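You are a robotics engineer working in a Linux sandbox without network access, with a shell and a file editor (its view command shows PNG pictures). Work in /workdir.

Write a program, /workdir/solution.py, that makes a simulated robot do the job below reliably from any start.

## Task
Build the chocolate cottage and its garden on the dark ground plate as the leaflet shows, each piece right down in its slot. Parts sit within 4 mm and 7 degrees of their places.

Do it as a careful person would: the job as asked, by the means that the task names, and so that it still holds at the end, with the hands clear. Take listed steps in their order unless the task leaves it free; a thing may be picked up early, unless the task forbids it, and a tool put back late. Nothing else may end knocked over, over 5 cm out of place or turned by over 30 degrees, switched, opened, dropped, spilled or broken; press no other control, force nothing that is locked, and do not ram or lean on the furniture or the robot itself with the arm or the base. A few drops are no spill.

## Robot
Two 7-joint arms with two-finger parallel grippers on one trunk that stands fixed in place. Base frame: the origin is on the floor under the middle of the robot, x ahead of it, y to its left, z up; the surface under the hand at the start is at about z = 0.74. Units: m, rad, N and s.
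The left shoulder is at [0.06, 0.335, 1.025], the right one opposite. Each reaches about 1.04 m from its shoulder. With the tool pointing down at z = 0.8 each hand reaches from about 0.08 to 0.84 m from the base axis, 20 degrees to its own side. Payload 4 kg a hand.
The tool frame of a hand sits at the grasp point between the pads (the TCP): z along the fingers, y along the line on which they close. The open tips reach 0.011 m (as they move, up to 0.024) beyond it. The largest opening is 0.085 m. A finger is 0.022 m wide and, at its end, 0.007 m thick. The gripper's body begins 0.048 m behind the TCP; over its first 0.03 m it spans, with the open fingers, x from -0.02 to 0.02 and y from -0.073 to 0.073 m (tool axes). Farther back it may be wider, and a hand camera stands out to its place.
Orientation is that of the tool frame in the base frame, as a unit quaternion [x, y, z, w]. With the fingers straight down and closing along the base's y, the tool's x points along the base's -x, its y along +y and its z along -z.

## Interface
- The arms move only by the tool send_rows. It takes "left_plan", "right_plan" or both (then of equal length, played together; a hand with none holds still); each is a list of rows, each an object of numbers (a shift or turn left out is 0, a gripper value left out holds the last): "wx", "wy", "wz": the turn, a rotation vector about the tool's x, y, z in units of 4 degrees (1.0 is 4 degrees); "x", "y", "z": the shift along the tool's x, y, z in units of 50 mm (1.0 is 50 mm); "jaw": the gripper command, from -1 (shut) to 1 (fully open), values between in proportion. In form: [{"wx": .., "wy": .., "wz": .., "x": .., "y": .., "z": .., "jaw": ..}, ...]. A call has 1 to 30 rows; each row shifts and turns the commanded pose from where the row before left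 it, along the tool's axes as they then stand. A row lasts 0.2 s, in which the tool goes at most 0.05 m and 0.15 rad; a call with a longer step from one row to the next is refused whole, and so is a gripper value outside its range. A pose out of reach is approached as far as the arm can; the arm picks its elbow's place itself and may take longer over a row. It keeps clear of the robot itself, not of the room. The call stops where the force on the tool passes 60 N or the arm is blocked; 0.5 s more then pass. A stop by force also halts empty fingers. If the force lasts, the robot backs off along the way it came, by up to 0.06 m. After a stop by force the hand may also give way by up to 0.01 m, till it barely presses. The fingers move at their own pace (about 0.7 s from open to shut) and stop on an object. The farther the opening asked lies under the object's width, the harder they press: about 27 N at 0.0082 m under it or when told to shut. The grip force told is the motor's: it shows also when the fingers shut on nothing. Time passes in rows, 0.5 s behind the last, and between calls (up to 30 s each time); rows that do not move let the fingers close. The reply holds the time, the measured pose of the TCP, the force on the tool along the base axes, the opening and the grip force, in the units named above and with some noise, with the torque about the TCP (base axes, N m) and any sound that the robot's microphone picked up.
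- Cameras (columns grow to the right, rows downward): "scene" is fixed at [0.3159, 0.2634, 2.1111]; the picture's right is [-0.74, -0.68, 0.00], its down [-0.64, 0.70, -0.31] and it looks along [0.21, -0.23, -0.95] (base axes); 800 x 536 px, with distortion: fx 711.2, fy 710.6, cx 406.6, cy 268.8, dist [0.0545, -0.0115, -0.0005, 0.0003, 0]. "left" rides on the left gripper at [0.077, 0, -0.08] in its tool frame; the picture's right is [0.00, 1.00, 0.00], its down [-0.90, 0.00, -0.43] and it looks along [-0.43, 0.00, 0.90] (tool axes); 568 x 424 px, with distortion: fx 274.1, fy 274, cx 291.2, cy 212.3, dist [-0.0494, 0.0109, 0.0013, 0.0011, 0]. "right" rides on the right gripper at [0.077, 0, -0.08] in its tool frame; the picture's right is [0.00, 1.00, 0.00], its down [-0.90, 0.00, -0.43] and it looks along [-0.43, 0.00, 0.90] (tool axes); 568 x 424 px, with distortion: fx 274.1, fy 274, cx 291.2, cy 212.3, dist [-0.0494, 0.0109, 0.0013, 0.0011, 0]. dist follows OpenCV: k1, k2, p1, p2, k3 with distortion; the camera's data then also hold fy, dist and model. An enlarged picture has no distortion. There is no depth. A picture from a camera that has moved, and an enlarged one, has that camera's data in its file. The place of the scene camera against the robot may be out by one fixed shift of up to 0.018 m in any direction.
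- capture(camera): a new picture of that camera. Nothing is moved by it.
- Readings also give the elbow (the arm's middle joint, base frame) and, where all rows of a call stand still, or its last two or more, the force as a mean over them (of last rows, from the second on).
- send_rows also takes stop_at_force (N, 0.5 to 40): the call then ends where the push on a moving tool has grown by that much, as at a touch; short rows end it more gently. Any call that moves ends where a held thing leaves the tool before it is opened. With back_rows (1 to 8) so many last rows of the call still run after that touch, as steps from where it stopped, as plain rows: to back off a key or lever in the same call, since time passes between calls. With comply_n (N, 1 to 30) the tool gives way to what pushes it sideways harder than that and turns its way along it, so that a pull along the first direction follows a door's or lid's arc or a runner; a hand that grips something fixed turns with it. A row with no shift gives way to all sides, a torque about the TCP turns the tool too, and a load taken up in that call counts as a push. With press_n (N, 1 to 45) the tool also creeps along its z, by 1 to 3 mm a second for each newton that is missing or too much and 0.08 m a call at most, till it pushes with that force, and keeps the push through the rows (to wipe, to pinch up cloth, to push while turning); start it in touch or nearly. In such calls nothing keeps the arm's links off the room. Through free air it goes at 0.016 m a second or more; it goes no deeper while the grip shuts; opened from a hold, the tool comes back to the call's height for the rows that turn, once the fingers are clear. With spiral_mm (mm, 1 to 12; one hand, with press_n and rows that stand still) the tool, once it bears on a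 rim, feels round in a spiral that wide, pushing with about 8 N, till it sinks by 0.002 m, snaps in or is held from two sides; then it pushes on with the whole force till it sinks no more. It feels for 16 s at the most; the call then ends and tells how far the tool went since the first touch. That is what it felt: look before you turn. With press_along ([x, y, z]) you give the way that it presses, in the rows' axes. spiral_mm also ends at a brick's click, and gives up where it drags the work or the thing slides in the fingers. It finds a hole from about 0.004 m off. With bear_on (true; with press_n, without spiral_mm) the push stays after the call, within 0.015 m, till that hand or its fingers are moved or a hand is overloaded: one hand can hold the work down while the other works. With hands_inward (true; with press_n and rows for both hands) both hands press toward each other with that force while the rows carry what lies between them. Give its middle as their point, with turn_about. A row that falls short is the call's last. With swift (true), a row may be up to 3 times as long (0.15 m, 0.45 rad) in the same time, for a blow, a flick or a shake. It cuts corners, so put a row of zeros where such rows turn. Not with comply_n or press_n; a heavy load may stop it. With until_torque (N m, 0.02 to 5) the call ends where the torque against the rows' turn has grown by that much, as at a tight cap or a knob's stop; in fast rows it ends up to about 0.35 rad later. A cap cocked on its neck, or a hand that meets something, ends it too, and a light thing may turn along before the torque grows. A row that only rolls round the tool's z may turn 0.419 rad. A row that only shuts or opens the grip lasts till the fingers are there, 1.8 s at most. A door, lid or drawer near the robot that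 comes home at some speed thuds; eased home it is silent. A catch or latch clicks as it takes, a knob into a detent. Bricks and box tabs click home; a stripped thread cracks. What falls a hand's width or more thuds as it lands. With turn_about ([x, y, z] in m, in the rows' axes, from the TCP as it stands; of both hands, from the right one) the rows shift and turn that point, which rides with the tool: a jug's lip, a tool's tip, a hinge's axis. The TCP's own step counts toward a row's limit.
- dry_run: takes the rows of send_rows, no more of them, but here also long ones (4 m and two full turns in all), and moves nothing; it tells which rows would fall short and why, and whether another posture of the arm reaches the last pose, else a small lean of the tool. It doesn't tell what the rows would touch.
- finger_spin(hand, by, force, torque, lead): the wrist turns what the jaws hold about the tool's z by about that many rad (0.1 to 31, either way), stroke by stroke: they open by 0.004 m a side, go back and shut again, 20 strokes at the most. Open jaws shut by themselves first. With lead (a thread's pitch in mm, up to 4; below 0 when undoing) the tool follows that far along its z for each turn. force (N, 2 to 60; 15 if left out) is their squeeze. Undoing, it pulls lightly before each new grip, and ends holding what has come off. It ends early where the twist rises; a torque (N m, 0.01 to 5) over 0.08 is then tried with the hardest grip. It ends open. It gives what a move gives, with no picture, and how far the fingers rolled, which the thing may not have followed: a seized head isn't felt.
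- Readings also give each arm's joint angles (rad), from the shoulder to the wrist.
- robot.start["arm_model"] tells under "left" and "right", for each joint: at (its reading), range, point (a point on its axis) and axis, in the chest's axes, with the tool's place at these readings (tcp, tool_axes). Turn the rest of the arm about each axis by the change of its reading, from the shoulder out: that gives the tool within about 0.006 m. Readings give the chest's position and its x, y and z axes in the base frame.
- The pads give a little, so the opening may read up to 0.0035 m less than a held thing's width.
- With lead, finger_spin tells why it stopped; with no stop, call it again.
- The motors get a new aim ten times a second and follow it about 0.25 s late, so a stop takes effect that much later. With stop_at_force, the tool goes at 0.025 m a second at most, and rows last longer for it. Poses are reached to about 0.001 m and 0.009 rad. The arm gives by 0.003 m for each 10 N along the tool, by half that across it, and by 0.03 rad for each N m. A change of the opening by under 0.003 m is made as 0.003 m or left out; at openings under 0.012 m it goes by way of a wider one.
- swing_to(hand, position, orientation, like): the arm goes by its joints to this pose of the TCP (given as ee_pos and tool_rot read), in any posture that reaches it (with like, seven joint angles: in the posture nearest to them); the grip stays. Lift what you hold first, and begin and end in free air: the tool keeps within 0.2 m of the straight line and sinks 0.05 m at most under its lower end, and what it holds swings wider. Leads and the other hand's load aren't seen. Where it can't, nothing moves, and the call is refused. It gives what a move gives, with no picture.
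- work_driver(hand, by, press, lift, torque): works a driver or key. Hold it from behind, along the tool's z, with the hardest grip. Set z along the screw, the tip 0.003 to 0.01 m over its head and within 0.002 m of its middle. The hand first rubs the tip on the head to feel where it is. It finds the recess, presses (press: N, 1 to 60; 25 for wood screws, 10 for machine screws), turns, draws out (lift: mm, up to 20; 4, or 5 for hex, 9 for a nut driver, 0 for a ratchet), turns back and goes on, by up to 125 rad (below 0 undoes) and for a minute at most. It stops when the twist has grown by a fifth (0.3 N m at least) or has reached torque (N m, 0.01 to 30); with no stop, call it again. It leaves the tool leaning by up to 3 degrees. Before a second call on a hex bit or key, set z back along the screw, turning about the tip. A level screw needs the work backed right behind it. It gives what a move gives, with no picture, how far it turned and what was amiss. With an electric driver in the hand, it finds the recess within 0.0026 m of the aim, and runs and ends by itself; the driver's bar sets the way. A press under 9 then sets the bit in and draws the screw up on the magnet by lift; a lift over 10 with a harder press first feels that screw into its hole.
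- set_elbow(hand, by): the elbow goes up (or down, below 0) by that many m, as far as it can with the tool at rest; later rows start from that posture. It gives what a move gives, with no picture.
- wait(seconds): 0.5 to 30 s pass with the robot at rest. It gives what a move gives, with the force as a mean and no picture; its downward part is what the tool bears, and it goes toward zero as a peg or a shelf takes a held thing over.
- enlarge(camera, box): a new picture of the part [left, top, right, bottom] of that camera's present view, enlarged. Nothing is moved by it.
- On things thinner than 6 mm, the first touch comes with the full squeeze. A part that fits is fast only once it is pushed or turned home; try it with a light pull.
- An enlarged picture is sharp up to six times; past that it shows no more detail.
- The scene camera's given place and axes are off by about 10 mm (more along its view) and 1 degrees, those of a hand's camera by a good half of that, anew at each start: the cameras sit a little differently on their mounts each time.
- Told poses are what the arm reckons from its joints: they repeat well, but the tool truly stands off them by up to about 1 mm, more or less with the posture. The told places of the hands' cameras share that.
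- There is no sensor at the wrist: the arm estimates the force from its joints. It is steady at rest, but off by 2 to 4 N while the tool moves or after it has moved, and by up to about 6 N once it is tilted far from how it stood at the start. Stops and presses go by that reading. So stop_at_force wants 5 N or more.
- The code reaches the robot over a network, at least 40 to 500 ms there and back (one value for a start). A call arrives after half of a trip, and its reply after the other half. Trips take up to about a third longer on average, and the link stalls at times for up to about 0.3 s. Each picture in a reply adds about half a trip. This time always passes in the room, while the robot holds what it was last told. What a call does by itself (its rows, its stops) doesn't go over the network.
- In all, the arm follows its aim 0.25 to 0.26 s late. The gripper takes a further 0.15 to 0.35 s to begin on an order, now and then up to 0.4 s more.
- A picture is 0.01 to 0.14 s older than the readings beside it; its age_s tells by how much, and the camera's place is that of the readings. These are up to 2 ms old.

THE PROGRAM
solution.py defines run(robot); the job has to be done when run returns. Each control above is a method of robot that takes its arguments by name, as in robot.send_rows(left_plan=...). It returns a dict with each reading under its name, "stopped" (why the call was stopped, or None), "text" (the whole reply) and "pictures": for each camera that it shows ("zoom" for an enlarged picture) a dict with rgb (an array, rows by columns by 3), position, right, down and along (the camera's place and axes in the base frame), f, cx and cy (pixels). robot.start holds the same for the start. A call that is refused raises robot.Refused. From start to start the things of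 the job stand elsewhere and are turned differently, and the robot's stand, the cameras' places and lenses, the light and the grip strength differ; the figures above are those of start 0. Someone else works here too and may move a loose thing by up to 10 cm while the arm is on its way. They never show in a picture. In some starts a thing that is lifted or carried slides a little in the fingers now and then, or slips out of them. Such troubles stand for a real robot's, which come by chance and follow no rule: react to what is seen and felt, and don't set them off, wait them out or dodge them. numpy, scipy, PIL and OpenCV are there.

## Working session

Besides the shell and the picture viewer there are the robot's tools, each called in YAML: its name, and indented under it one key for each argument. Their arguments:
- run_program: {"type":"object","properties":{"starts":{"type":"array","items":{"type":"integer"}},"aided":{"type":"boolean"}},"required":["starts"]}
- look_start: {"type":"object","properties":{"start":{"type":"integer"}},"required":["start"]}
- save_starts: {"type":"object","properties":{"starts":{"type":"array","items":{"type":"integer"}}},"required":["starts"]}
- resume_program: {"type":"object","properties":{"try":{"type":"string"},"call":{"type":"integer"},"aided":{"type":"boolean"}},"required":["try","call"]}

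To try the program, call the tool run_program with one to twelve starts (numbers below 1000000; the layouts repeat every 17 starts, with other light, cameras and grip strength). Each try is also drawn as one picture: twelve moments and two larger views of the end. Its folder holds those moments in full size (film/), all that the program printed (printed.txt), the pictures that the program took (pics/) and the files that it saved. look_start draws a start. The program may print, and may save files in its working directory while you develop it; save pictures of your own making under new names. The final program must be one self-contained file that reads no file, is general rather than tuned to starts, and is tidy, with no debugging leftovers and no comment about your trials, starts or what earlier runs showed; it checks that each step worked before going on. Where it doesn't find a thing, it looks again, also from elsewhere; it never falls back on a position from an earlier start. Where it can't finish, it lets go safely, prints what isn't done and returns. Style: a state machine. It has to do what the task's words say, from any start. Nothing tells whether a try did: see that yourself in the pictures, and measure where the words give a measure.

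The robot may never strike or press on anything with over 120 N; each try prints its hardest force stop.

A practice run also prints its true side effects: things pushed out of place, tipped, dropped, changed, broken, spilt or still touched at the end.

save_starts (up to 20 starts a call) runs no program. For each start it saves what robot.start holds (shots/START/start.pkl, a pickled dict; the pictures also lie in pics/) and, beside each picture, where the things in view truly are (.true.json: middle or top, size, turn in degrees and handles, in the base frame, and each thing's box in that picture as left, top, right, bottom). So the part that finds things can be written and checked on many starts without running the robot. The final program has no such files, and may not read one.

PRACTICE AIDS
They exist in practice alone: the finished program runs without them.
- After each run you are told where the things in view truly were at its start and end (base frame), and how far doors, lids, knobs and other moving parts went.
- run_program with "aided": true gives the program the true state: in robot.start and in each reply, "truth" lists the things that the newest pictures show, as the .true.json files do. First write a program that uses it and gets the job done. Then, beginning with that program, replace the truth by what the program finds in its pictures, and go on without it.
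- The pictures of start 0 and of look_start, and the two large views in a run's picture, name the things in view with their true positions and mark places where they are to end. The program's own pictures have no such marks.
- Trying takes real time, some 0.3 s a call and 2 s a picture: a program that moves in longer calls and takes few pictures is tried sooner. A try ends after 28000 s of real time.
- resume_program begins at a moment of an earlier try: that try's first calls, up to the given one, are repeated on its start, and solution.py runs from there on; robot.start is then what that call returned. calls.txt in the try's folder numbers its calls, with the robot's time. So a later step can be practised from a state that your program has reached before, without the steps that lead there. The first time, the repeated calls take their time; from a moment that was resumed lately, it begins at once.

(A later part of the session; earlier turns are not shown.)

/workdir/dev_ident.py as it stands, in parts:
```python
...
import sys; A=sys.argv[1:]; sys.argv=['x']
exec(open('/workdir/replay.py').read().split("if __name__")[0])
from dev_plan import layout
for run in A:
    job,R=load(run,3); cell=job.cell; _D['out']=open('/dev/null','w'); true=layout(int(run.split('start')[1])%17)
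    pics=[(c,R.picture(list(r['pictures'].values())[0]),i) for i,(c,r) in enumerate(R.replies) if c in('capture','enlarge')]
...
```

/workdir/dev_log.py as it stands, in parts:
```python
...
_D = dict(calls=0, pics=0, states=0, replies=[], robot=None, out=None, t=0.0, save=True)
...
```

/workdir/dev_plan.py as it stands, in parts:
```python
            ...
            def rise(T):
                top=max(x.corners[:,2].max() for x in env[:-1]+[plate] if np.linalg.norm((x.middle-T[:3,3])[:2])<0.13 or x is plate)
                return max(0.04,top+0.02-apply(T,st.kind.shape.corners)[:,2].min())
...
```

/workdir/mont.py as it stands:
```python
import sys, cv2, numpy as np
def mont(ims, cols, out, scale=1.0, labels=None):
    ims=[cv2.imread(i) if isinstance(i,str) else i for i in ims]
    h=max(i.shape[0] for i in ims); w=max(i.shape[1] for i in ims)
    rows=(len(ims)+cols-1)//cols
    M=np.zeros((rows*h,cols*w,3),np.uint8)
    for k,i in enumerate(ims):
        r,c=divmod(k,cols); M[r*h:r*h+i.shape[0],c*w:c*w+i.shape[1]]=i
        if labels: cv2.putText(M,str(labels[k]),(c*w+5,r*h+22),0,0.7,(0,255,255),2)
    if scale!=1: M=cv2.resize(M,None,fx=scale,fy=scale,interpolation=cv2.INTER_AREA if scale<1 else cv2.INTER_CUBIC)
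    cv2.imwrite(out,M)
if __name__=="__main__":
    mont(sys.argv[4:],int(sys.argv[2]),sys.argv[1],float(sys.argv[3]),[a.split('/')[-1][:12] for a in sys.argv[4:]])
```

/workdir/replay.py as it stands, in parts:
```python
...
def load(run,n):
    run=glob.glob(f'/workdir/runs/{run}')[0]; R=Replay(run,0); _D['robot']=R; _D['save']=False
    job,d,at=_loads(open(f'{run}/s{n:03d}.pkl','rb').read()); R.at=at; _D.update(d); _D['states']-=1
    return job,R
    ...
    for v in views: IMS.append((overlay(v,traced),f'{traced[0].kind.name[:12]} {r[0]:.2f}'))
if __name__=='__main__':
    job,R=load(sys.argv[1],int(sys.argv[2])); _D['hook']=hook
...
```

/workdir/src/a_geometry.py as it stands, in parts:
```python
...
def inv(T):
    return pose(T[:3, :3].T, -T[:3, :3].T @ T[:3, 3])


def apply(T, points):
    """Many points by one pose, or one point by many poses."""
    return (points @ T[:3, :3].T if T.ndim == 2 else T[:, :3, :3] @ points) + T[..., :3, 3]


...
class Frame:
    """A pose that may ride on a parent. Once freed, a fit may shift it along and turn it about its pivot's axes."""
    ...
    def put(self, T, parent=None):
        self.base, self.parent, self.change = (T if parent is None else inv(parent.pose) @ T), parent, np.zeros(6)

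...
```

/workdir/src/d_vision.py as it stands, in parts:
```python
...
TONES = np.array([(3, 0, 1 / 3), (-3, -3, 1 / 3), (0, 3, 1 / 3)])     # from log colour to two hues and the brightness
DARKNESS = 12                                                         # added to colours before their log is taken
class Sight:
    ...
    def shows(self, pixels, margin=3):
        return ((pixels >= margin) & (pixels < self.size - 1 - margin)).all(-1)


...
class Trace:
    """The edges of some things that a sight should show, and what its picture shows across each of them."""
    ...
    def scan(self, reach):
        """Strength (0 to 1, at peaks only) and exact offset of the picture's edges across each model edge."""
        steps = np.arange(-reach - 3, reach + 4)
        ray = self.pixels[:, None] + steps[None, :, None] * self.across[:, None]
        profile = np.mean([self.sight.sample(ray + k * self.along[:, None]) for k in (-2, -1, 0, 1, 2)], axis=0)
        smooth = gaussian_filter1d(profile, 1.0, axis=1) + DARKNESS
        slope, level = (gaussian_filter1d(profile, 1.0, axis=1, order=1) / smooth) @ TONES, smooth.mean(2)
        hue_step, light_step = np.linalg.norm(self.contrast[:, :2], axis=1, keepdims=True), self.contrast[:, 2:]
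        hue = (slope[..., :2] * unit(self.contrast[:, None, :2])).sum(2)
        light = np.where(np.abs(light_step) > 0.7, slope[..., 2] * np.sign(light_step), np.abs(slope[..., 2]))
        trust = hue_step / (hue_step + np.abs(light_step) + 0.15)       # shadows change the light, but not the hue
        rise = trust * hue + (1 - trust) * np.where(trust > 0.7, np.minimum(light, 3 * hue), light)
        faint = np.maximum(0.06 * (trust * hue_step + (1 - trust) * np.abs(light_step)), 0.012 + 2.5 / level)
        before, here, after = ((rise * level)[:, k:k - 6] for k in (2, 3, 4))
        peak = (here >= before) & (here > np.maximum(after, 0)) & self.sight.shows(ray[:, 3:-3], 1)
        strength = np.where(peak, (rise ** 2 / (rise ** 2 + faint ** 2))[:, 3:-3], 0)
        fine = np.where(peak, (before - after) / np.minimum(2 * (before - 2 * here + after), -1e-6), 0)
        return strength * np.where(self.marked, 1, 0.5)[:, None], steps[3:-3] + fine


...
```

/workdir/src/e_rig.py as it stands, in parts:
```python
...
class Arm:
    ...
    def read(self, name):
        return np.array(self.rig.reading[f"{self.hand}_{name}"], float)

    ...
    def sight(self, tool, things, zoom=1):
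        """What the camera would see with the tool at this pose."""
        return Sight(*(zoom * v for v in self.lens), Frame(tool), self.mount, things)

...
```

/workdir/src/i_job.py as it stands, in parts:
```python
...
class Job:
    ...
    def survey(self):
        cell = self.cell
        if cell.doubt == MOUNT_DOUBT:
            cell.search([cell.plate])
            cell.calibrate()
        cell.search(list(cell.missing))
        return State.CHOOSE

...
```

```bash
cd /workdir; grep -n '\] \* ' src/*.py | cut -c1-190; cut -c1-220 runs/010_start0/log.txt | grep -v "agree ground"
```

```text
src/b_parts.py:101:        flips = [np.eye(4)] + [turn(X, 180)] * self.alike_upside_down
src/c_arm.py:83:        return np.vstack([(joints[:, :2] * (1 - share) + joints[:, 1:] * share).reshape(-1, 3) for share in np.linspace(0, 1, 8)])
src/d_vision.py:62:    points, along = a[edge] + (b - a)[edge] * share[:, None], unit(pb - pa)[edge]
src/d_vision.py:75:        pixels, across = sight.project(points)[0], along[:, ::-1] * [-1, 1]
src/d_vision.py:82:        keep = seen & (contrast.any(1) | jump | ((normal[1] * normal[2]).sum(1) < 0.6))
src/d_vision.py:93:        pull = (np.c_[self.across, -aside] * (self.per_mm / MM)[:, None]) @ sight.pose[:3, :3].T
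src/d_vision.py:105:        ray = self.pixels[:, None] + steps[None, :, None] * self.across[:, None]
src/d_vision.py:110:        hue = (slope[..., :2] * unit(self.contrast[:, None, :2])).sum(2)
src/d_vision.py:111:        light = np.where(np.abs(light_step) > 0.7, slope[..., 2] * np.sign(light_step), np.abs(slope[..., 2]))
src/d_vision.py:152:    for wide in [True] * searches + [False] * rounds:
src/e_rig.py:68:        return [Thing(hand_at(self.opening), self.tool)] + self.model.limbs(self.joints) + [self.load] * bool(self.load)
src/g_route.py:58:                stops = [a] + [self.rest((a[6] + b[6]) / 2)] * by_rest + [b]
src/g_route.py:61:                    return [(out, None)] * (out is not tool) + swings + [(goal, None)] * (back is not goal)
src/h_cell.py:110:                options += [(cost + lower / 10 + 0.4 * bool(roll), tool, posture)] * (posture is not None)
src/h_cell.py:183:        last = [t.middle[:2] for t in wanted if t.middle[2] > self.level - 0.1] or [(0.7, 0)] * (self.plate in wanted)
src/h_cell.py:209:                    views += [view] * (agreement([view], [self.plate])[0] > SURE)
src/i_job.py:151:        for spread in [(1.5, 0.7, 1.5, 0.7, 2, 0.7)] * (not wide) + [(3, 1, 3, 1.5, 4, 1.5), (8, 1.5, 8, 3, 12, 3)]:
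src/i_job.py:213:                arm.go(*[raised(arm.tool, gate - height)] * (height < gate - MM), target, pace=3 * MM)
src/i_job.py:241:        arm.go(*[off] * bool(way.back), raised(off, 0.03), pace=6 * MM)
== 1 SURVEY [back gable] call 0 t 0 cpu 0
   1 swing l n0  [624.9  61.1 978.3] F [-2.  0.  0.] open 85.3 0.1 t 2  dq 0.01
   4 swing r n0  [ 638.4 -119.7  958.8] F [-1.  0.  0.] open 85.3 0.0 t 6  dq 0.02
   7 swing l n0  [536.2  19.2 936.3] F [ 0.  1. -0.] open 85.3 0.0 t 10  dq 0.03
   8 send_ l n5  [639.1 -55.7 915.6] F [-13.   3.   2.] open 85.3 0.2 t 12  
   10 send_ l n2  [603.3 -24.9 915.6] F [ 1. -1.  0.] open 85.3 0.0 t 14  
   11 send_ l n2  [561.1   2.7 917. ] F [-1. -0.  0.] open 85.3 0.0 t 15  
   12 swing l n0  [ 529.  -109.5  903.1] F [-0. -1.  0.] open 85.3 0.1 t 18  dq 0.00
   13 send_ l n2  [ 564.9 -143.6  902.8] F [-0. -1.  0.] open 85.3 0.0 t 19  
   15 send_ l n5  [471.1 -53.1 923. ] F [ 1. -1.  1.] open 85.3 0.2 t 21  
   16 swing l n0  [581.6   9.6 976. ] F [-2. -1.  0.] open 85.3 0.1 t 26  dq 0.05
   17 send_ l n3  [624.2 -16.6 925.8] F [-1.  0.  0.] open 85.3 0.0 t 28  
   19 send_ l n3  [580.9  10.2 975.9] F [-1.  0.  0.] open 85.3 0.0 t 29  
   20 swing l n0  [700.2  41.  898.5] F [-1.  1.  1.] open 85.3 0.0 t 36  dq 0.08
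   22 swing l n0  [ 399.9  399.9 1019.7] F [ 0. -1.  0.] open 85.3 0.1 t 40  dq 0.08
   23 swing r n0  [674.3 -77.1 927.1] F [0. 0. 0.] open 85.3 0.0 t 42  dq 0.06
   25 swing r n0  [626.3 -19.4 898. ] F [ 0. -0.  2.] open 85.3 0.1 t 47  dq 0.07
   27 swing r n0  [ 578.2 -137.4  976. ] F [ 1.  2. -1.] open 85.3 0.0 t 52  dq 0.05
   28 send_ r n3  [ 625.1 -117.8  926.6] F [-0.  2.  0.] open 85.3 0.1 t 54  
   30 send_ r n6  [ 521.9 -157.6 1037.3] F [-1.  2. -0.] open 85.3 0.1 t 56  
   31 swing r n0  [ 649.8 -189.   948.2] F [-1.  1. -1.] open 85.3 0.1 t 63  dq 0.01
   32 send_ r n3  [ 698.9 -177.5  896.5] F [-0.  0.  1.] open 85.3 0.0 t 64  
   34 swing r n0  [ 399.7 -400.5 1019.8] F [-0.  2. -2.] open 85.3 0.0 t 68  dq 0.07
   35 swing l n0  [626.7 330.3 975.7] F [-0. -0. -0.] open 85.3 0.1 t 84  dq 0.03
      agree house rack 0.30 n471 pic14 [-0.  -0.2  0.5  0.   0.   0. ]
      agree house rack 0.95 n411 pic14 [-0.   0.   0.  -0.   0.1  0.1]
      agree house rack 0.30 n470 pic14 [ 0.  -0.2  0.5  0.   0.   0. ]
      agree house rack 0.95 n410 pic14 [ 0.   0.   0.  -0.   0.1  0.1]
      agree chimney top 1.00 n62 pic15
   39 swing r n0  [ 608.8 -364.8  984.3] F [-1.  0.  1.] open 85.3 0.1 t 97  dq 0.03
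      agree garden rack 0.56 n301 pic17 [-0.4 -0.2  1.   0.  -0.1 -0. ]
      agree garden rack 0.97 n252 pic17 [-0.3 -0.2  0.9  0.  -0.1 -0. ]
      agree garden rack 0.56 n303 pic17 [-0.4 -0.2  1.   0.  -0.1 -0. ]
      agree garden rack 0.97 n252 pic17 [-0.3 -0.2  0.9  0.  -0.1 -0. ]
      agree roof 0.99 n146 pic18
      agree roof 0.61 n180 pic18
      agree roof 0.99 n146 pic18
      agree roof 0.99 n136 pic19
      agree roof 0.72 n160 pic19
      agree roof 0.99 n136 pic19
      agree roof 0.72 n159 pic19
      agree wafer roll 1.00 n82 pic20
   45 swing l n0  [722.  253.8 950.1] F [-2.  0. -0.] open 85.3 0.0 t 103  dq 0.05
      agree toadstool hat 0.96 n49 pic22
    ground plate [721.8 -71.9 748.6] yaw -95.4 tilt 0.0
    house rack [641.7 276.1 746.1] yaw -82.0 tilt 0.0
    garden rack [ 606.5 -327.8  746.1] yaw -98.2 tilt 0.0
    roof [ 789.6 -274.1  748.8] yaw -93.4 tilt 0.0
    roof [ 832.6 -380.3  748.8] yaw -111.4 tilt 0.0
    wafer roll [ 726.2 -508.1  745.6] yaw 61.2 tilt 90.0
    toadstool hat [801.9 167.  749.7] yaw -0.7 tilt 0.0
    chimney top [789.2 293.6 749.2] yaw -0.1 tilt 0.0
    level 0.7400851662984435 [ -0.06   2.79 -10.46   0.26   0.16  -0.47] [ 1.3  -5.05  5.1   0.37 -0.73  0.04]
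== 2 CHOOSE [back gable] call 47 t 103 cpu 9
    PLAN 4.6 left w8 tilt 30 back 0 rise 132 -> right w8 tilt 60 back 0 rise 40 cpu 10.2
== 3 LOCATE [back gable] call 47 t 103 cpu 19
   48 swing l n0  [652.2 381.9 991.3] F [-1. -0.  0.] open 85.3 0.0 t 118  dq 0.11
      agree house rack 0.85 n434 pic23 [ 0.   0.   0.5 -0.1 -0.   0. ]
      agree gable 1.00 n48 pic23
    AT gable [658.7 333.9 792.2] yaw -81.9 tilt 0.0
    TRUE chocolate gable [660. 334. 792.] -82.0 0
== 4 PICK [back gable] call 49 t 118 cpu 20
   50 send_ l n1 jaw [652.  381.9 991.3] F [-2.  0.  0.] open 20.0 0.2 t 120  
   51 send_ l n2  [654.3 359.1 952.9] F [-1.  0.  1.] open 20.0 0.0 t 121  
   52 send_ l n30  [655.  358.8 831.2] F [-2.  0.  1.] open 20.0 0.1 t 127  
   53 send_ l n4  [655.1 358.9 819.9] F [-0. -1. -0.] open 20.0 0.0 t 129  
   54 send_ l n1  [655.  359.1 820.9] F [-2. -1. -0.] open 20.0 0.0 t 130  
   55 send_ l n1 jaw [655.1 359.  821. ] F [-1. -1. -0.] open 8.0 26.7 t 131  
   56 send_ l n3  [654.7 359.  834.9] F [-1. -0. -2.] open 8.0 27.0 t 132  
   57 send_ l n4  [655.2 358.5 952.3] F [-1.  0. -2.] open 8.0 27.2 t 134  
== 5 HAND_OVER [back gable] call 57 t 134 cpu 20
   58 send_ l n1  [654.7 358.5 957.2] F [-0.  0. -2.] open 8.0 27.2 t 135  
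   59 swing l n0  [ 400.   400.  1020.3] F [ 0. -0. -1.] open 8.0 26.6 t 138  dq 0.02
   60 swing l n0  [566.4  17.  946.5] F [-2.  1. -0.] open 8.0 26.9 t 142  dq 0.04
   61 send_ l n1  [567.2  17.3 938.2] F [-2.  0. -0.] open 8.0 26.9 t 143  
   62 swing r n0  [ 528.2  -66.3 1004.3] F [ 0.  2. -1.] open 85.3 0.1 t 148  dq 0.04
      agree gable 0.94 n108 pic25
   65 send_ r n1 jaw [ 528.5  -66.5 1004.3] F [ 0.  2. -1.] open 19.5 0.0 t 151  
   66 send_ r n1  [537.7 -49.3 989.4] F [-1.  0. -0.] open 19.5 0.1 t 152  
   67 send_ r n12  [554.5 -17.1 961.5] F [-1.  1.  0.] open 19.5 0.0 t 155  
   68 send_ r n1 jaw [554.5 -17.1 961.6] F [-2.  1. -0.] open 7.5 26.8 t 156  
   69 send_ l n1 jaw [567.2  17.2 938.3] F [-2.  0.  0.] open 19.5 0.0 t 157  
   70 send_ l n5  [542.5  66.8 981.4] F [-2. -0. -0.] open 19.5 0.1 t 159  
== 6 CARRY [back gable] call 70 t 159 cpu 20
   71 send_ r n1  [554.6 -17.2 970.3] F [-0.  1. -1.] open 7.5 27.0 t 160  
   72 send_ r n1  [554.3 -17.3 970.4] F [-0.  1. -1.] open 7.5 26.7 t 161  
   73 swing r n0  [ 400.1 -400.  1020.2] F [ 0.  1. -2.] open 7.5 26.4 t 164  dq 0.02
   74 swing r n0  [ 740.  -113.8  974.9] F [-3.  1. -1.] open 7.5 26.7 t 169  dq 0.01
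   75 send_ r n4  [787.9 -97.8 881.5] F [-2.  2. -1.] open 7.5 26.7 t 171  
   76 send_ l n1 jaw [542.7  66.7 981.1] F [-2. -0. -0.] open 85.3 0.1 t 172  
   77 send_ l n2  [498.8  91.8 980.8] F [-1.  0. -1.] open 85.3 0.0 t 174  
   78 swing l n0  [726.2 -30.3 894.5] F [-0.  0. -0.] open 85.3 0.1 t 181  dq 0.02
   79 send_ l n1  [725.9 -30.8 894. ] F [-0.  1. -0.] open 85.3 0.0 t 182  
      agree gable 0.94 n143 pic27
    MEASURE h 39.1 stray 1.26 off [-1.07 -0.48 39.12 -0.5  -0.28  0.24] inhand [-0.48 -1.02 -0.77 -0.01  0.16 -0.72] plate [721.07 -71.43 -95.45]
== 7 ALIGN [back gable] call 81 t 182 cpu 21
   82 send_ r n1  [788.2 -97.4 881.9] F [ 1.  1. -3.] open 7.5 26.7 t 184  
   83 send_ r n7  [788.6 -97.4 854.4] F [-0.  2. -0.] open 7.5 27.2 t 186  
      agree gable 0.97 n128 pic29
    MEASURE h 11.3 stray 1.12 off [-0.96 -0.38 11.31  0.05  0.03  0.24] inhand [-0.59 -1.12 -0.87 -0.02  0.24 -0.52] plate [720.95 -71.5  -95.51]
Traceback (most recent call last):
  File "solution.py", line 2025, in run
    job.run()
    ~~~~~~~^^
  File "solution.py", line 1635, in run
    self.state = getattr(self, self.state.name.lower())()
                 ~~~~~~~~~~~~~~~~~~~~~~~~~~~~~~~~~~~~~~^^
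  File "solution.py", line 1992, in wrapped
    nxt = method(self)
  File "solution.py", line 1808, in align
    arm.go(*[raised(arm.tool, gate - height)] * (height < gate - MM), target, pace=3 * MM)
            ~~~~~~~~~~~~~~~~~~~~~~~~~~~~~~~~~~^~~~~~~~~~~~~~~~~~~~~~
TypeError: can't multiply sequence by non-int of type 'numpy.bool'
```

```bash
cd /workdir; grep -E "agree|==|SETB" runs/010_start1/log.txt | cut -c1-150| grep -v "agree ground" | head -70
```

```text
== 1 SURVEY [back gable] call 0 t 0 cpu 0
      agree garden rack 0.23 n258 pic12 [-0.1  0.1  0.1 -0.   0.   0. ]
      agree garden rack 0.17 n268 pic12 [-0.4  0.  -0.2 -0.  -0.1 -0. ]
      agree garden rack 0.26 n257 pic12 [-0.2  0.   0.   0.   0.  -0. ]
      agree garden rack 0.18 n270 pic12 [-0.3  0.1 -0.1 -0.  -0.  -0. ]
      agree garden rack 0.13 n327 pic12 [ 0.1  0.4  0.4 -0.1  0.   0. ]
      agree garden rack 0.18 n273 pic12 [-0.2  0.1 -0.  -0.  -0.  -0. ]
      agree toadstool hat 0.92 n51 pic13
      agree chimney top 1.00 n63 pic14
      agree house rack 0.05 n456 pic16 [-0.   0.2  0.  -0.   0.  -0. ]
      agree house rack 0.06 n473 pic16 [ 0.2 -0.1  0.   0.   0.   0. ]
      agree house rack 0.03 n497 pic16 [-0.   0.1 -0.1 -0.   0.   0. ]
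      agree house rack 0.06 n446 pic16 [ 0.2  0.1 -0.1 -0.   0.   0. ]
      agree house rack 0.15 n508 pic16 [ 0.1 -0.2 -0.1  0.1  0.   0. ]
      agree house rack 0.23 n418 pic16 [-0.  -0.3 -0.   0.1  0.   0. ]
      agree garden rack 0.64 n416 pic17 [-0.  -0.6  1.5  0.1  0.   0. ]
      agree garden rack 0.96 n416 pic17 [-0.  -0.6  1.3  0.1  0.1  0. ]
      agree garden rack 0.64 n416 pic17 [ 0.  -0.6  1.5  0.1  0.   0. ]
      agree garden rack 0.96 n416 pic17 [ 0.  -0.6  1.3  0.1  0.1  0. ]
      agree roof 1.00 n144 pic18
      agree roof 0.83 n210 pic18
      agree roof 1.00 n144 pic18
      agree roof 0.83 n210 pic18
      agree roof 0.80 n170 pic19
      agree roof 1.00 n174 pic19
      agree roof 1.00 n174 pic19
      agree roof 0.80 n170 pic19
      agree wafer roll 1.00 n85 pic21
      agree wafer roll 1.00 n85 pic21
      agree wafer roll 1.00 n85 pic21
  SETBACK not found: house rack
== 2 RECOVER [back gable] call 58 t 156 cpu 14
== 3 CHOOSE [back gable] call 58 t 156 cpu 14
== 4 SURVEY [back gable] call 58 t 156 cpu 14
      agree house rack 0.28 n611 pic34 [-0.1 -0.1  0.1  0.3  0.1  0. ]
      agree house rack 0.96 n463 pic34 [-0.1 -0.  -0.1 -0.   0.1  0.1]
      agree house rack 0.28 n612 pic34 [-0.  -0.1  0.1  0.3  0.1  0. ]
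      agree house rack 0.96 n463 pic34 [-0.1 -0.  -0.1 -0.   0.1  0.1]
      agree house rack 0.07 n600 pic34 [ 0.  -0.1  0.2  0.  -0.   0. ]
      agree house rack 0.94 n462 pic34 [-0.1 -0.1 -0.1 -0.   0.1  0.1]
== 5 CHOOSE [back gable] call 66 t 180 cpu 17
== 6 LOCATE [back gable] call 66 t 180 cpu 19
      agree house rack 0.84 n426 pic35 [-0.   0.1  0.3 -0.   0.  -0. ]
      agree gable 1.00 n48 pic35
== 7 PICK [back gable] call 68 t 189 cpu 20
== 8 CARRY [back gable] call 77 t 206 cpu 20
      agree gable 0.94 n163 pic37
== 9 ALIGN [back gable] call 83 t 217 cpu 20
      agree gable 0.94 n161 pic39
```

```bash
cd /workdir; ls runs/010_start1/pics | head -50 | tr '\n' ' '; cd runs; python3 ../mont.py ../v/m.png 3 0.8 010_start1/pics/*011*.png 010_start1/pics/*012*.png 010_start1/pics/*015*.png 010_start0/pics/*001_*.png 010_start0/pics/*004_*.png 010_start0/pics/*005_*.png; head -40 010_start1/log.txt | cut -c1-140
```

```text
000_left.json 000_left.png 000_right.json 000_right.png 000_scene.json 000_scene.png 002_left.json 002_left.png 003_zoom.json 003_zoom.png 006_left.json 006_left.png 008_left.json 008_left.png 012_left.json 012_left.png 016_left.json 016_left.png 020_right.json 020_right.png 022_right.json 022_right.png 026_right.json 026_right.png 031_right.json 031_right.png 035_left.json 035_left.png 036_zoom.json 036_zoom.png 037_zoom.json 037_zoom.png 038_zoom.json 038_zoom.png 041_right.json 041_right.png 042_zoom.json 042_zoom.png 043_zoom.json 043_zoom.png 044_zoom.json 044_zoom.png 045_zoom.json 045_zoom.png 048_left.json 048_left.png 049_zoom.json 049_zoom.png 052_right.json 052_right.png == 1 SURVEY [back gable] call 0 t 0 cpu 0
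   1 swing l n0  [623.6  59.9 978.5] F [-0. -0.  1.] open 85.3 0.1 t 3  dq 0.01
      agree ground plate 0.53 n441 pic2 [ 0.6  1.9  6.   0.5 -0.  -0.3]
      agree ground plate 0.99 n441 pic2 [ 0.7  1.1  6.8  0.3  0.  -0.2]
      agree ground plate 0.53 n441 pic2 [ 2.   1.5  5.3  0.5 -0.1 -0.2]
      agree ground plate 0.99 n441 pic2 [ 2.   0.8  6.1  0.3  0.  -0.1]
   4 swing l n0  [652.  -17.2 927.9] F [ 0.  2. -0.] open 85.3 0.0 t 8  dq 0.00
      agree ground plate 0.91 n311 pic3 [ 2.8  0.6  7.4  0.8 -0.1 -0.3]
   6 swing l n0  [602.9 -75.3 898.3] F [0. 0. 0.] open 85.3 0.1 t 12  dq 0.06
      agree ground plate 0.98 n265 pic4 [ 2.3  0.7  7.3  0.4 -0.1 -0.2]
   8 swing l n0  [558.6  47.6 926.5] F [ 2.  0. -0.] open 85.3 0.0 t 19  dq 0.01
   9 send_ l n2  [602.   22.9 926.3] F [-0. -1. -0.] open 85.3 0.2 t 21  
      agree ground plate 0.87 n284 pic5 [-4.7  2.6  7.7  0.4  0.3 -0.3]
   11 send_ l n3  [557.8  48.4 976.9] F [-1.  0.  0.] open 85.3 0.0 t 22  
   12 swing l n0  [677.3  82.3 898.4] F [-0.  0. -0.] open 85.3 0.0 t 29  dq 0.08
      agree ground plate 0.93 n244 pic6 [ 0.8 -4.8  4.   0.  -0.2 -0.5]
   14 swing l n0  [ 399.6  400.7 1019.8] F [ 1.  0. -1.] open 85.3 0.0 t 33  dq 0.07
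   15 swing r n0  [651.7 -36.6 927.5] F [ 1. -1.  2.] open 85.3 0.1 t 48  dq 0.05
      agree ground plate 1.00 n263 pic7 [ 1.7  3.7 -3.6  0.4 -0.4  0.3]
   17 swing r n0  [603.1  20.9 898.1] F [-0. -2.  1.] open 85.3 0.2 t 53  dq 0.06
      agree ground plate 0.92 n236 pic8 [ 3.5  2.4 -6.7  0.5 -0.6  0.2]
   19 swing r n0  [557.6 -99.4 977.2] F [2. 2. 2.] open 85.3 0.0 t 58  dq 0.04
   20 send_ r n3  [602.7 -76.4 926.5] F [1. 0. 0.] open 85.3 0.0 t 60  
      agree ground plate 1.00 n244 pic9 [-2.5 -3.4 -3.6 -0.4 -0.1  0.4]
   22 send_ r n3  [557.8 -98.9 976.3] F [1. 2. 2.] open 85.3 0.0 t 62  
   23 send_ r n3  [ 512.4 -120.2 1026.7] F [1. 0. 0.] open 85.3 0.2 t 63  
   24 swing r n0  [ 676.4 -137.9  897.7] F [-0. -0.  1.] open 85.3 0.2 t 70  dq 0.02
      agree ground plate 0.97 n241 pic10 [-3.7  5.5 -4.2  0.6  0.2  0.5]
   26 swing r n0  [ 399.5 -400.2 1019.6] F [0. 1. 1.] open 85.3 0.0 t 74  dq 0.07
   27 swing l n0  [604.3 362.4 985. ] F [-0.  1.  0.] open 85.3 0.0 t 87  dq 0.02
      agree garden rack 0.23 n258 pic12 [-0.1  0.1  0.1 -0.   0.   0. ]
      agree garden rack 0.17 n268 pic12 [-0.4  0.  -0.2 -0.  -0.1 -0. ]
      agree garden rack 0.26 n257 pic12 [-0.2  0.   0.   0.   0.  -0. ]
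      agree garden rack 0.18 n270 pic12 [-0.3  0.1 -0.1 -0.  -0.  -0. ]
      agree garden rack 0.13 n327 pic12 [ 0.1  0.4  0.4 -0.1  0.   0. ]
      agree garden rack 0.18 n273 pic12 [-0.2  0.1 -0.  -0.  -0.  -0. ]
      agree toadstool hat 0.92 n51 pic13
      agree chimney top 1.00 n63 pic14
   32 swing r n0  [ 624.2 -327.1  981.1] F [-0. -0.  0.] open 85.3 0.0 t 104  dq 0.03
      agree house rack 0.05 n456 pic16 [-0.   0.2  0.  -0.   0.  -0. ][ WARN:0@0.008] global loadsave.cpp:275 findDecoder imread_('010_start1/pics/*011*.png'): can't open/read file: check file path/integrity
[ WARN:0@0.017] global loadsave.cpp:275 findDecoder imread_('010_start1/pics/*015*.png'): can't open/read file: check file path/integrity
[ WARN:0@0.017] global loadsave.cpp:275 findDecoder imread_('010_start0/pics/*001_*.png'): can't open/read file: check file path/integrity
[ WARN:0@0.017] global loadsave.cpp:275 findDecoder imread_('010_start0/pics/*004_*.png'): can't open/read file: check file path/integrity
[ WARN:0@0.017] global loadsave.cpp:275 findDecoder imread_('010_start0/pics/*005_*.png'): can't open/read file: check file path/integrity
Traceback (most recent call last):
  File "/workdir/runs/../mont.py", line 13, in <module>
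    mont(sys.argv[4:],int(sys.argv[2]),sys.argv[1],float(sys.argv[3]),[a.split('/')[-1][:12] for a in sys.argv[4:]])
    ~~~~^^^^^^^^^^^^^^^^^^^^^^^^^^^^^^^^^^^^^^^^^^^^^^^^^^^^^^^^^^^^^^^^^^^^^^^^^^^^^^^^^^^^^^^^^^^^^^^^^^^^^^^^^^^^
  File "/workdir/runs/../mont.py", line 4, in mont
    h=max(i.shape[0] for i in ims); w=max(i.shape[1] for i in ims)
  File "/workdir/runs/../mont.py", line 4, in <genexpr>
    h=max(i.shape[0] for i in ims); w=max(i.shape[1] for i in ims)
          ^^^^^^^
AttributeError: 'NoneType' object has no attribute 'shape'
```

```bash
cd /workdir/runs; ls 010_start0/pics/*.png | head -12 | tr '\n' ' '; python3 ../mont.py ../v/m.png 3 0.9 010_start1/pics/035_left.png 010_start1/pics/012_left.png 010_start1/pics/016_left.png 010_start0/pics/002_left.png 010_start0/pics/003_*.png 010_start1/pics/048_left.png
```

```text
010_start0/pics/000_left.png 010_start0/pics/000_right.png 010_start0/pics/000_scene.png 010_start0/pics/002_left.png 010_start0/pics/003_zoom.png 010_start0/pics/006_right.png 010_start0/pics/007_zoom.png 010_start0/pics/011_left.png 010_start0/pics/017_left.png 010_start0/pics/022_left.png 010_start0/pics/026_left.png 010_start0/pics/030_right.png 
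```

View /workdir/v/m.png

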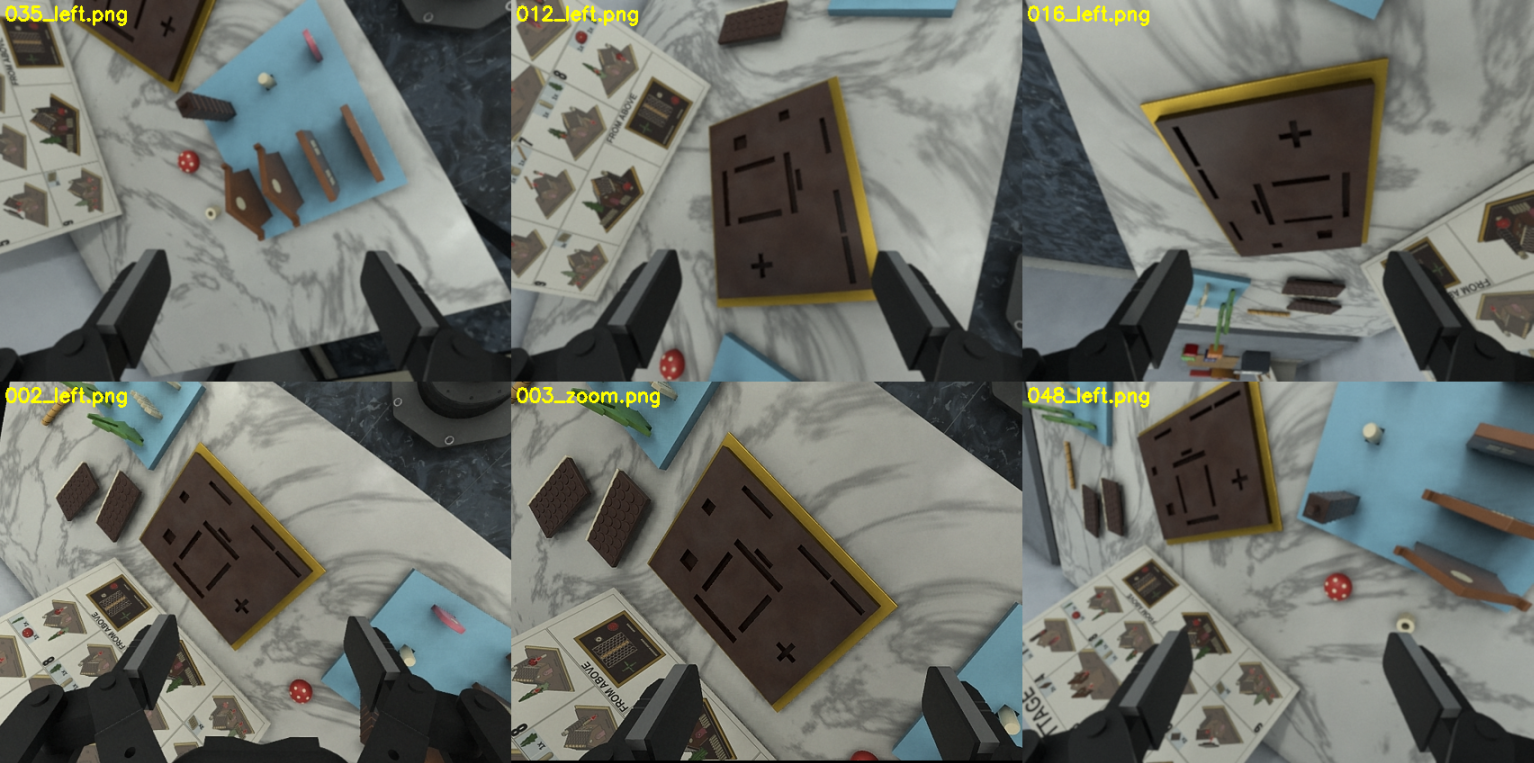

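```bash
cd /workdir; head -22 runs/010_start0/log.txt | cut -c1-140; python3 replay.py 010_start0 1 1 > /tmp/o.txt; tail -1 /tmp/o.txt
```

```text
== 1 SURVEY [back gable] call 0 t 0 cpu 0
   1 swing l n0  [624.9  61.1 978.3] F [-2.  0.  0.] open 85.3 0.1 t 2  dq 0.01
      agree ground plate 0.44 n257 pic2 [-0.5  2.1 -9.9  0.1 -0.1 -0.1]
      agree ground plate 0.87 n262 pic2 [-1.5  4.6 -8.5  0.7  0.  -0.4]
      agree ground plate 0.44 n257 pic2 [  0.6   2.4 -10.4   0.1  -0.1  -0. ]
      agree ground plate 0.87 n262 pic2 [-0.1  5.  -9.1  0.7  0.1 -0.4]
   4 swing r n0  [ 638.4 -119.7  958.8] F [-1.  0.  0.] open 85.3 0.0 t 6  dq 0.02
      agree ground plate 0.41 n316 pic4 [ 2.1  0.2  8.2  0.3 -0.4 -0.2]
      agree ground plate 0.88 n318 pic4 [ 0.9  1.7  9.3  0.6 -0.2  0.2]
      agree ground plate 0.41 n319 pic4 [ 3.4 -0.5  8.9  0.2 -0.4 -0.1]
      agree ground plate 0.89 n320 pic4 [ 2.3  1.1 10.   0.5 -0.2  0.2]
   7 swing l n0  [536.2  19.2 936.3] F [ 0.  1. -0.] open 85.3 0.0 t 10  dq 0.03
   8 send_ l n5  [639.1 -55.7 915.6] F [-13.   3.   2.] open 85.3 0.2 t 12  
      agree ground plate 0.84 n245 pic5 [ 6.1  7.6 -6.4  0.2 -0.1 -0.4]
   10 send_ l n2  [603.3 -24.9 915.6] F [ 1. -1.  0.] open 85.3 0.0 t 14  
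   11 send_ l n2  [561.1   2.7 917. ] F [-1. -0.  0.] open 85.3 0.0 t 15  
   12 swing l n0  [ 529.  -109.5  903.1] F [-0. -1.  0.] open 85.3 0.1 t 18  dq 0.00
   13 send_ l n2  [ 564.9 -143.6  902.8] F [-0. -1.  0.] open 85.3 0.0 t 19  
      agree ground plate 0.98 n206 pic6 [ 0.4  6.7 -4.7  0.2  0.2 -0.4]
   15 send_ l n5  [471.1 -53.1 923. ] F [ 1. -1.  1.] open 85.3 0.2 t 21  
   16 swing l n0  [581.6   9.6 976. ] F [-2. -1.  0.] open 85.3 0.1 t 26  dq 0.05
   17 send_ l n3  [624.2 -16.6 925.8] F [-1.  0.  0.] open 85.3 0.0 t 28  
34 overlays
```

View /workdir/v/o0.png

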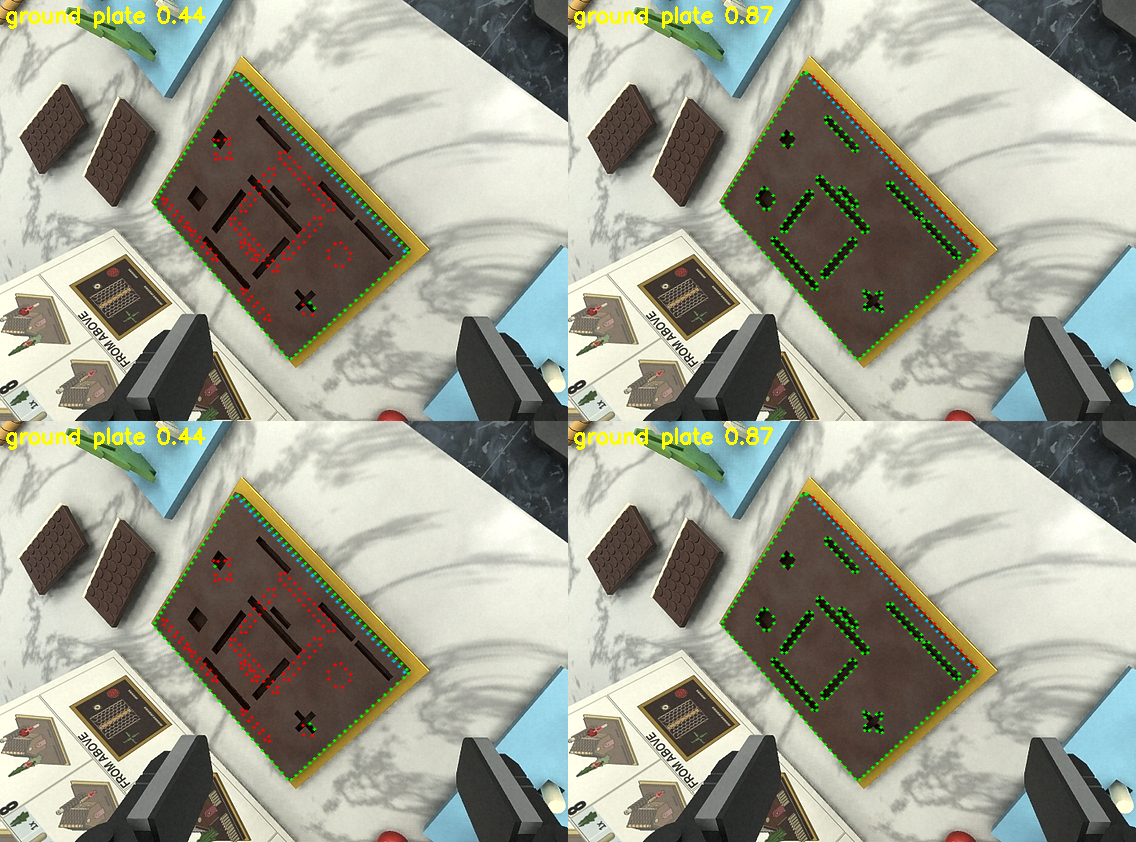

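```bash
cd /workdir; cat > /tmp/t2.py <<'E'
import sys; sys.argv=['x']
exec(open('/workdir/replay.py').read().split("if __name__")[0])
job,R=load('010_start0',1); V=[]
_D['hook']=lambda views,traced,r: V.append((views[0],traced,r,traced[0].pose,views[0].station.local)) 
_D['out']=open('/dev/null','w')
job.survey()
ims=[]
for k in (1,8,9,10,12,13):
    v,traced,r,T,S=V[k]; traced[0].put(T); v.station.put(S); 
    if k<12: v.mount=Frame(job.cell.arms['left'].nominal)
    else: v.mount=Frame(job.cell.arms['right'].nominal)
    tr=Trace(v,traced); loc=apply(inv(T),tr.points); sel=(np.abs(loc[:,2]-0.005)<1e-4)
    s,o=tr.scan(6); best=s.argmax(1); off=o[np.arange(len(o)),best]
    print(k,r,'per_mm',tr.per_mm[sel].mean().round(2),'off',np.round((off*np.sign(tr.contrast[:,2]))[sel][::4],1),'str',np.round(s.max(1)[sel][::4],1))
    p=tr.pixels[sel][len(tr.pixels[sel])//2]; x,y=int(p[0])-30,int(p[1])-30
    im=np.clip(v.rgb[y:y+60,x:x+60]*1.6,0,255).astype(np.uint8)[...,::-1]; im=cv2.resize(im,None,fx=6,fy=6,interpolation=cv2.INTER_CUBIC)
    for q in tr.pixels: cv2.circle(im,tuple(np.rint((q-(x,y)+0.5)*6).astype(int)),2,(0,0,255),-1)
    ims.append(im)
mont(ims,3,'/workdir/v/m.png')
E
python3 /tmp/t2.py
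```

```text
1 (0.8702290076335878, 262) per_mm 1.04 off [-2.2 -2.3 -2.2 -2.2 -2.2 -2.4 -2.5 -2.6 -2.8] str [1.  0.9 0.9 0.9 0.9 0.9 0.9 0.9 0.9]
8 (0.8367346938775511, 245) per_mm 1.12 off [-4.2 -4.1 -4.  -4.1 -2.1 -4.2 -4.7 -4.5 -2.2 -4.2] str [0.9 0.8 0.9 0.9 0.8 0.8 0.8 0.8 0.9 0.8]
9 (0.9805825242718447, 206) per_mm 0.97 off [-1.3 -0.8 -0.9 -0.9 -0.9 -0.6 -0.9 -1.2 -0.5 -0.4 -0.9] str [0.9 0.8 0.8 0.8 0.8 0.8 0.8 0.8 0.8 0.9 0.9]
10 (1.0, 235) per_mm 0.97 off [-1.2 -1.2 -1.1 -1.2 -1.2 -1.3 -1.2 -1.4 -1.2] str [0.9 0.9 0.9 0.9 0.9 0.9 0.9 0.9 0.9]
12 (1.0, 275) per_mm 1.12 off [-1.1 -1.  -1.1 -0.9 -1.  -1.  -0.9 -0.9 -0.9 -0.8] str [0.9 0.9 0.9 0.9 0.9 0.9 0.9 0.9 0.9 0.9]
13 (0.9655172413793104, 261) per_mm 1.25 off [-2.1 -1.8 -6.4 -1.4 -1.7 -1.3 -1.  -0.9 -1.  -0.7] str [0.8 0.7 0.8 0.7 0.8 0.7 0.7 0.7 0.8 0.8]
```

View /workdir/v/m.png

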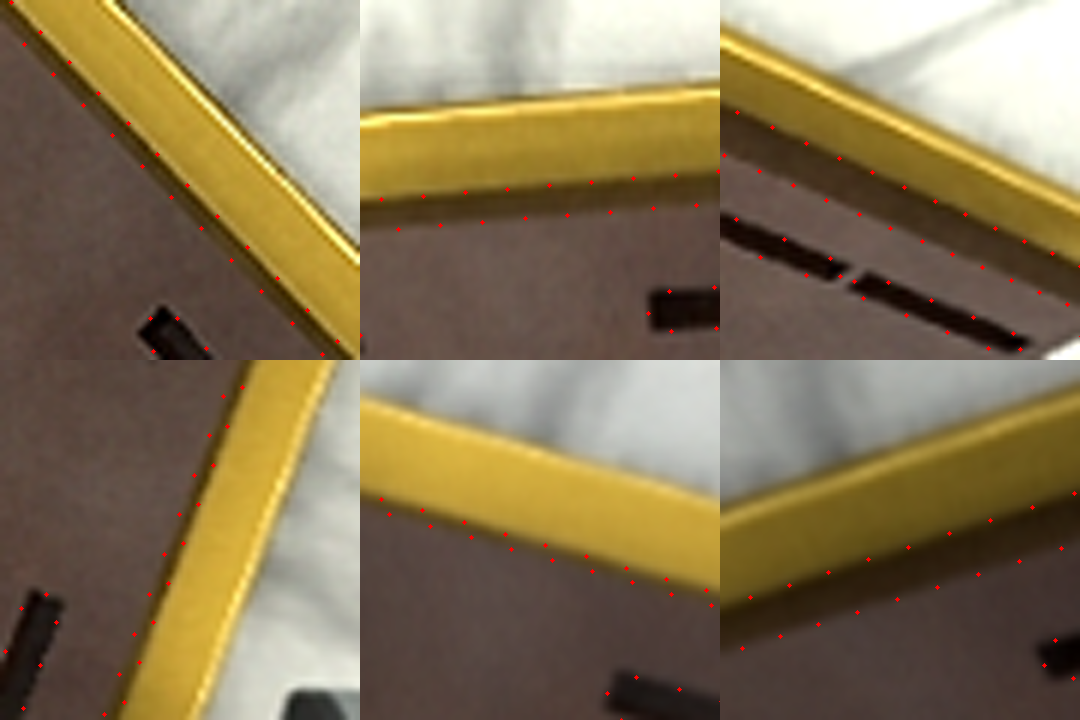

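```bash
cd /workdir; python3 - <<'E'
p='src/d_vision.py'; s=open(p).read()
s=s.replace('''        smooth = gaussian_filter1d(profile, 1.0, axis=1) + DARKNESS
        slope, level = (gaussian_filter1d(profile, 1.0, axis=1, order=1) / smooth) @ TONES, smooth.mean(2)
''','''        smooth, gradient = gaussian_filter1d(profile, 1.0, axis=1) + DARKNESS, gaussian_filter1d(profile, 1.0, axis=1, order=1)
        slope, level = (gradient / smooth) @ TONES, smooth.mean(2)
''')
s=s.replace('''        before, here, after = ((rise * level)[:, k:k - 6] for k in (2, 3, 4))
        peak = (here >= before) & (here > np.maximum(after, 0)) & self.sight.shows(ray[:, 3:-3], 1)
''','''        before, here, after = (np.linalg.norm(gradient[:, k:k - 6], axis=2) for k in (2, 3, 4))
        peak = (here >= before) & (here > after) & (rise[:, 3:-3] > 0) & self.sight.shows(ray[:, 3:-3], 1)
''')
open(p,'w').write(s)
p='dev_ident.py'; s=open(p).read(); s=s.replace('n/30','n/20'); open(p,'w').write(s)
E
python3 /tmp/t2.py 2>&1 | tail -8;  python3 dev_ident.py 009_start0 009_start1 009_start3 2>&1 | cut -c1-200
```

```text
Traceback (most recent call last):
  File "/tmp/t2.py", line 6, in <module>
    job.survey()
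    ~~~~~~~~~~^^
  File "<string>", line 1990, in wrapped
  File "<string>", line 1660, in survey
  File "<string>", line 1541, in calibrate
Setback: the left camera does not show the plate where it was
009_start0 9  +house:0.96 -garde:0.36 -roof:0.27 -chimn:1.00 -chimn:0.68 -chimn:0.21
009_start0 14  -house:0.18w +garde:0.97 +roof:1.00 +roof:0.99 -roof:0.74w +wafer:0.99
009_start0 19  -roof:0.52w -roof:0.48 -toads:0.97 -chimn:1.00 -chimn:0.47 -chimn:0.90w
009_start0 24  +roof:0.99w +roof:1.00w -roof:0.47w -chimn:0.98 -chimn:0.10w
009_start0 26  -roof:0.35w -roof:0.30w -roof:0.14w -chimn:1.00 -chimn:0.11
009_start0 29  +roof:0.96w +roof:0.80w +wafer:1.00
009_start0 31  -garde:0.37w -roof:0.38w -roof:0.13w -toads:0.86w -chimn:0.98 -chimn:0.03 -chimn:0.00w
009_start0 35  +roof:1.00w -roof:0.43w -chimn:0.10w
009_start0 36  +house:0.89w -garde:0.22w -roof:0.17w -roof:0.36w -chimn:0.89 -chimn:0.09
009_start0 39  -house:0.21w +garde:0.82 +roof:0.85w +roof:0.95w -roof:0.40w +wafer:1.00
009_start0 42  -roof:0.53w -toads:0.89w -chimn:1.00 -chimn:0.39
009_start0 46  +roof:1.00w +roof:0.98w -roof:0.44w -chimn:0.22
009_start0 48  -house:0.15w +garde:0.92 +roof:0.93w +roof:0.98w +wafer:0.99 -chimn:0.50 -chimn:0.26 -chimn:0.29
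009_start1 9  +house:0.94 -garde:0.31 +toads:0.91 +chimn:1.00 -chimn:0.17 -chimn:0.14
009_start1 15  -house:0.23w +garde:0.97 +roof:1.00 +roof:1.00 -chimn:0.11 -chimn:0.25
009_start1 20  -roof:0.43 -roof:0.53w +toads:0.88w +chimn:0.97 -chimn:0.78w -chimn:0.12
009_start1 24  +roof:1.00w +roof:0.99w -roof:0.52w
009_start1 25  -roof:0.35w -roof:0.29w -roof:0.45w +toads:0.86w +chimn:1.00 -chimn:0.07
009_start1 28  +roof:1.00w +roof:0.98w -roof:0.70w +wafer:1.00
009_start1 30  -roof:0.31w +chimn:0.98 -chimn:0.08 -chimn:0.17
009_start1 34  +roof:0.99w -roof:0.85w -chimn:0.00w
009_start1 35  -garde:0.25w -roof:0.38w -roof:0.50w +toads:0.86w +chimn:1.00 -chimn:0.12 -chimn:0.05
009_start1 39  -house:0.13w +garde:0.98w +roof:0.93w -roof:0.25w -roof:0.29w +wafer:0.80w -chimn:0.00w
009_start1 40  -roof:0.69 -roof:0.32w +toads:0.93w +chimn:0.99 -chimn:0.13 -chimn:0.30
009_start1 44  +roof:1.00w +roof:0.98w +wafer:0.90w
009_start1 45  +house:0.94w -garde:0.25w +chimn:0.97 -chimn:0.19 -chimn:0.13
009_start1 49  -house:0.23w +garde:0.98w +roof:1.00w +roof:0.98w +wafer:0.30w -chimn:0.13
009_start3 9  -house:0.46w -garde:0.44w -toads:0.45w -chimn:0.10w -chimn:0.40w
009_start3 10  +roof:0.94w +roof:0.97w -roof:0.54w -wafer:0.15w -chimn:0.75w -chimn:0.05w -chimn:0.05w
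009_start3 11  +house:0.89 -garde:0.25 -roof:0.30 -toads:0.89 -chimn:0.92 -chimn:0.56 -chimn:0.14
009_start3 17  -house:0.19w +garde:0.98 +roof:1.00 +roof:0.99 -roof:0.78w +wafer:0.99
009_start3 22  -roof:0.52w +roof:0.95w -roof:0.35w -wafer:0.00 -toads:0.88w -chimn:1.00 -chimn:0.68w -chimn:0.14
009_start3 27  +roof:1.00w +roof:1.00w -roof:0.57w +toads:0.95 -chimn:1.00 -chimn:0.35
009_start3 31  -roof:0.40w -roof:0.38w -toads:0.96w -chimn:0.08
009_start3 33  +roof:0.98w +roof:0.95w -roof:0.70w +wafer:1.00
009_start3 35  -garde:0.15w -roof:0.30w -wafer:0.45 -toads:0.89w -chimn:1.00 -chimn:0.25 -chimn:0.00w
009_start3 40  +roof:1.00w -roof:0.47w -chimn:0.00 -chimn:0.10w
009_start3 43  -garde:0.27w -roof:0.47w -roof:0.31w -toads:0.93w -chimn:0.10
009_start3 45  +garde:0.97w +roof:0.98w +roof:1.00w +wafer:0.95w -chimn:0.05w -chimn:0.19 -chimn:0.00w
009_start3 47  -wafer:0.00w -toads:0.96w -chimn:0.98 -chimn:0.17
009_start3 50  +roof:0.99w +roof:1.00w -chimn:0.47 -chimn:0.24 -chimn:0.35
```

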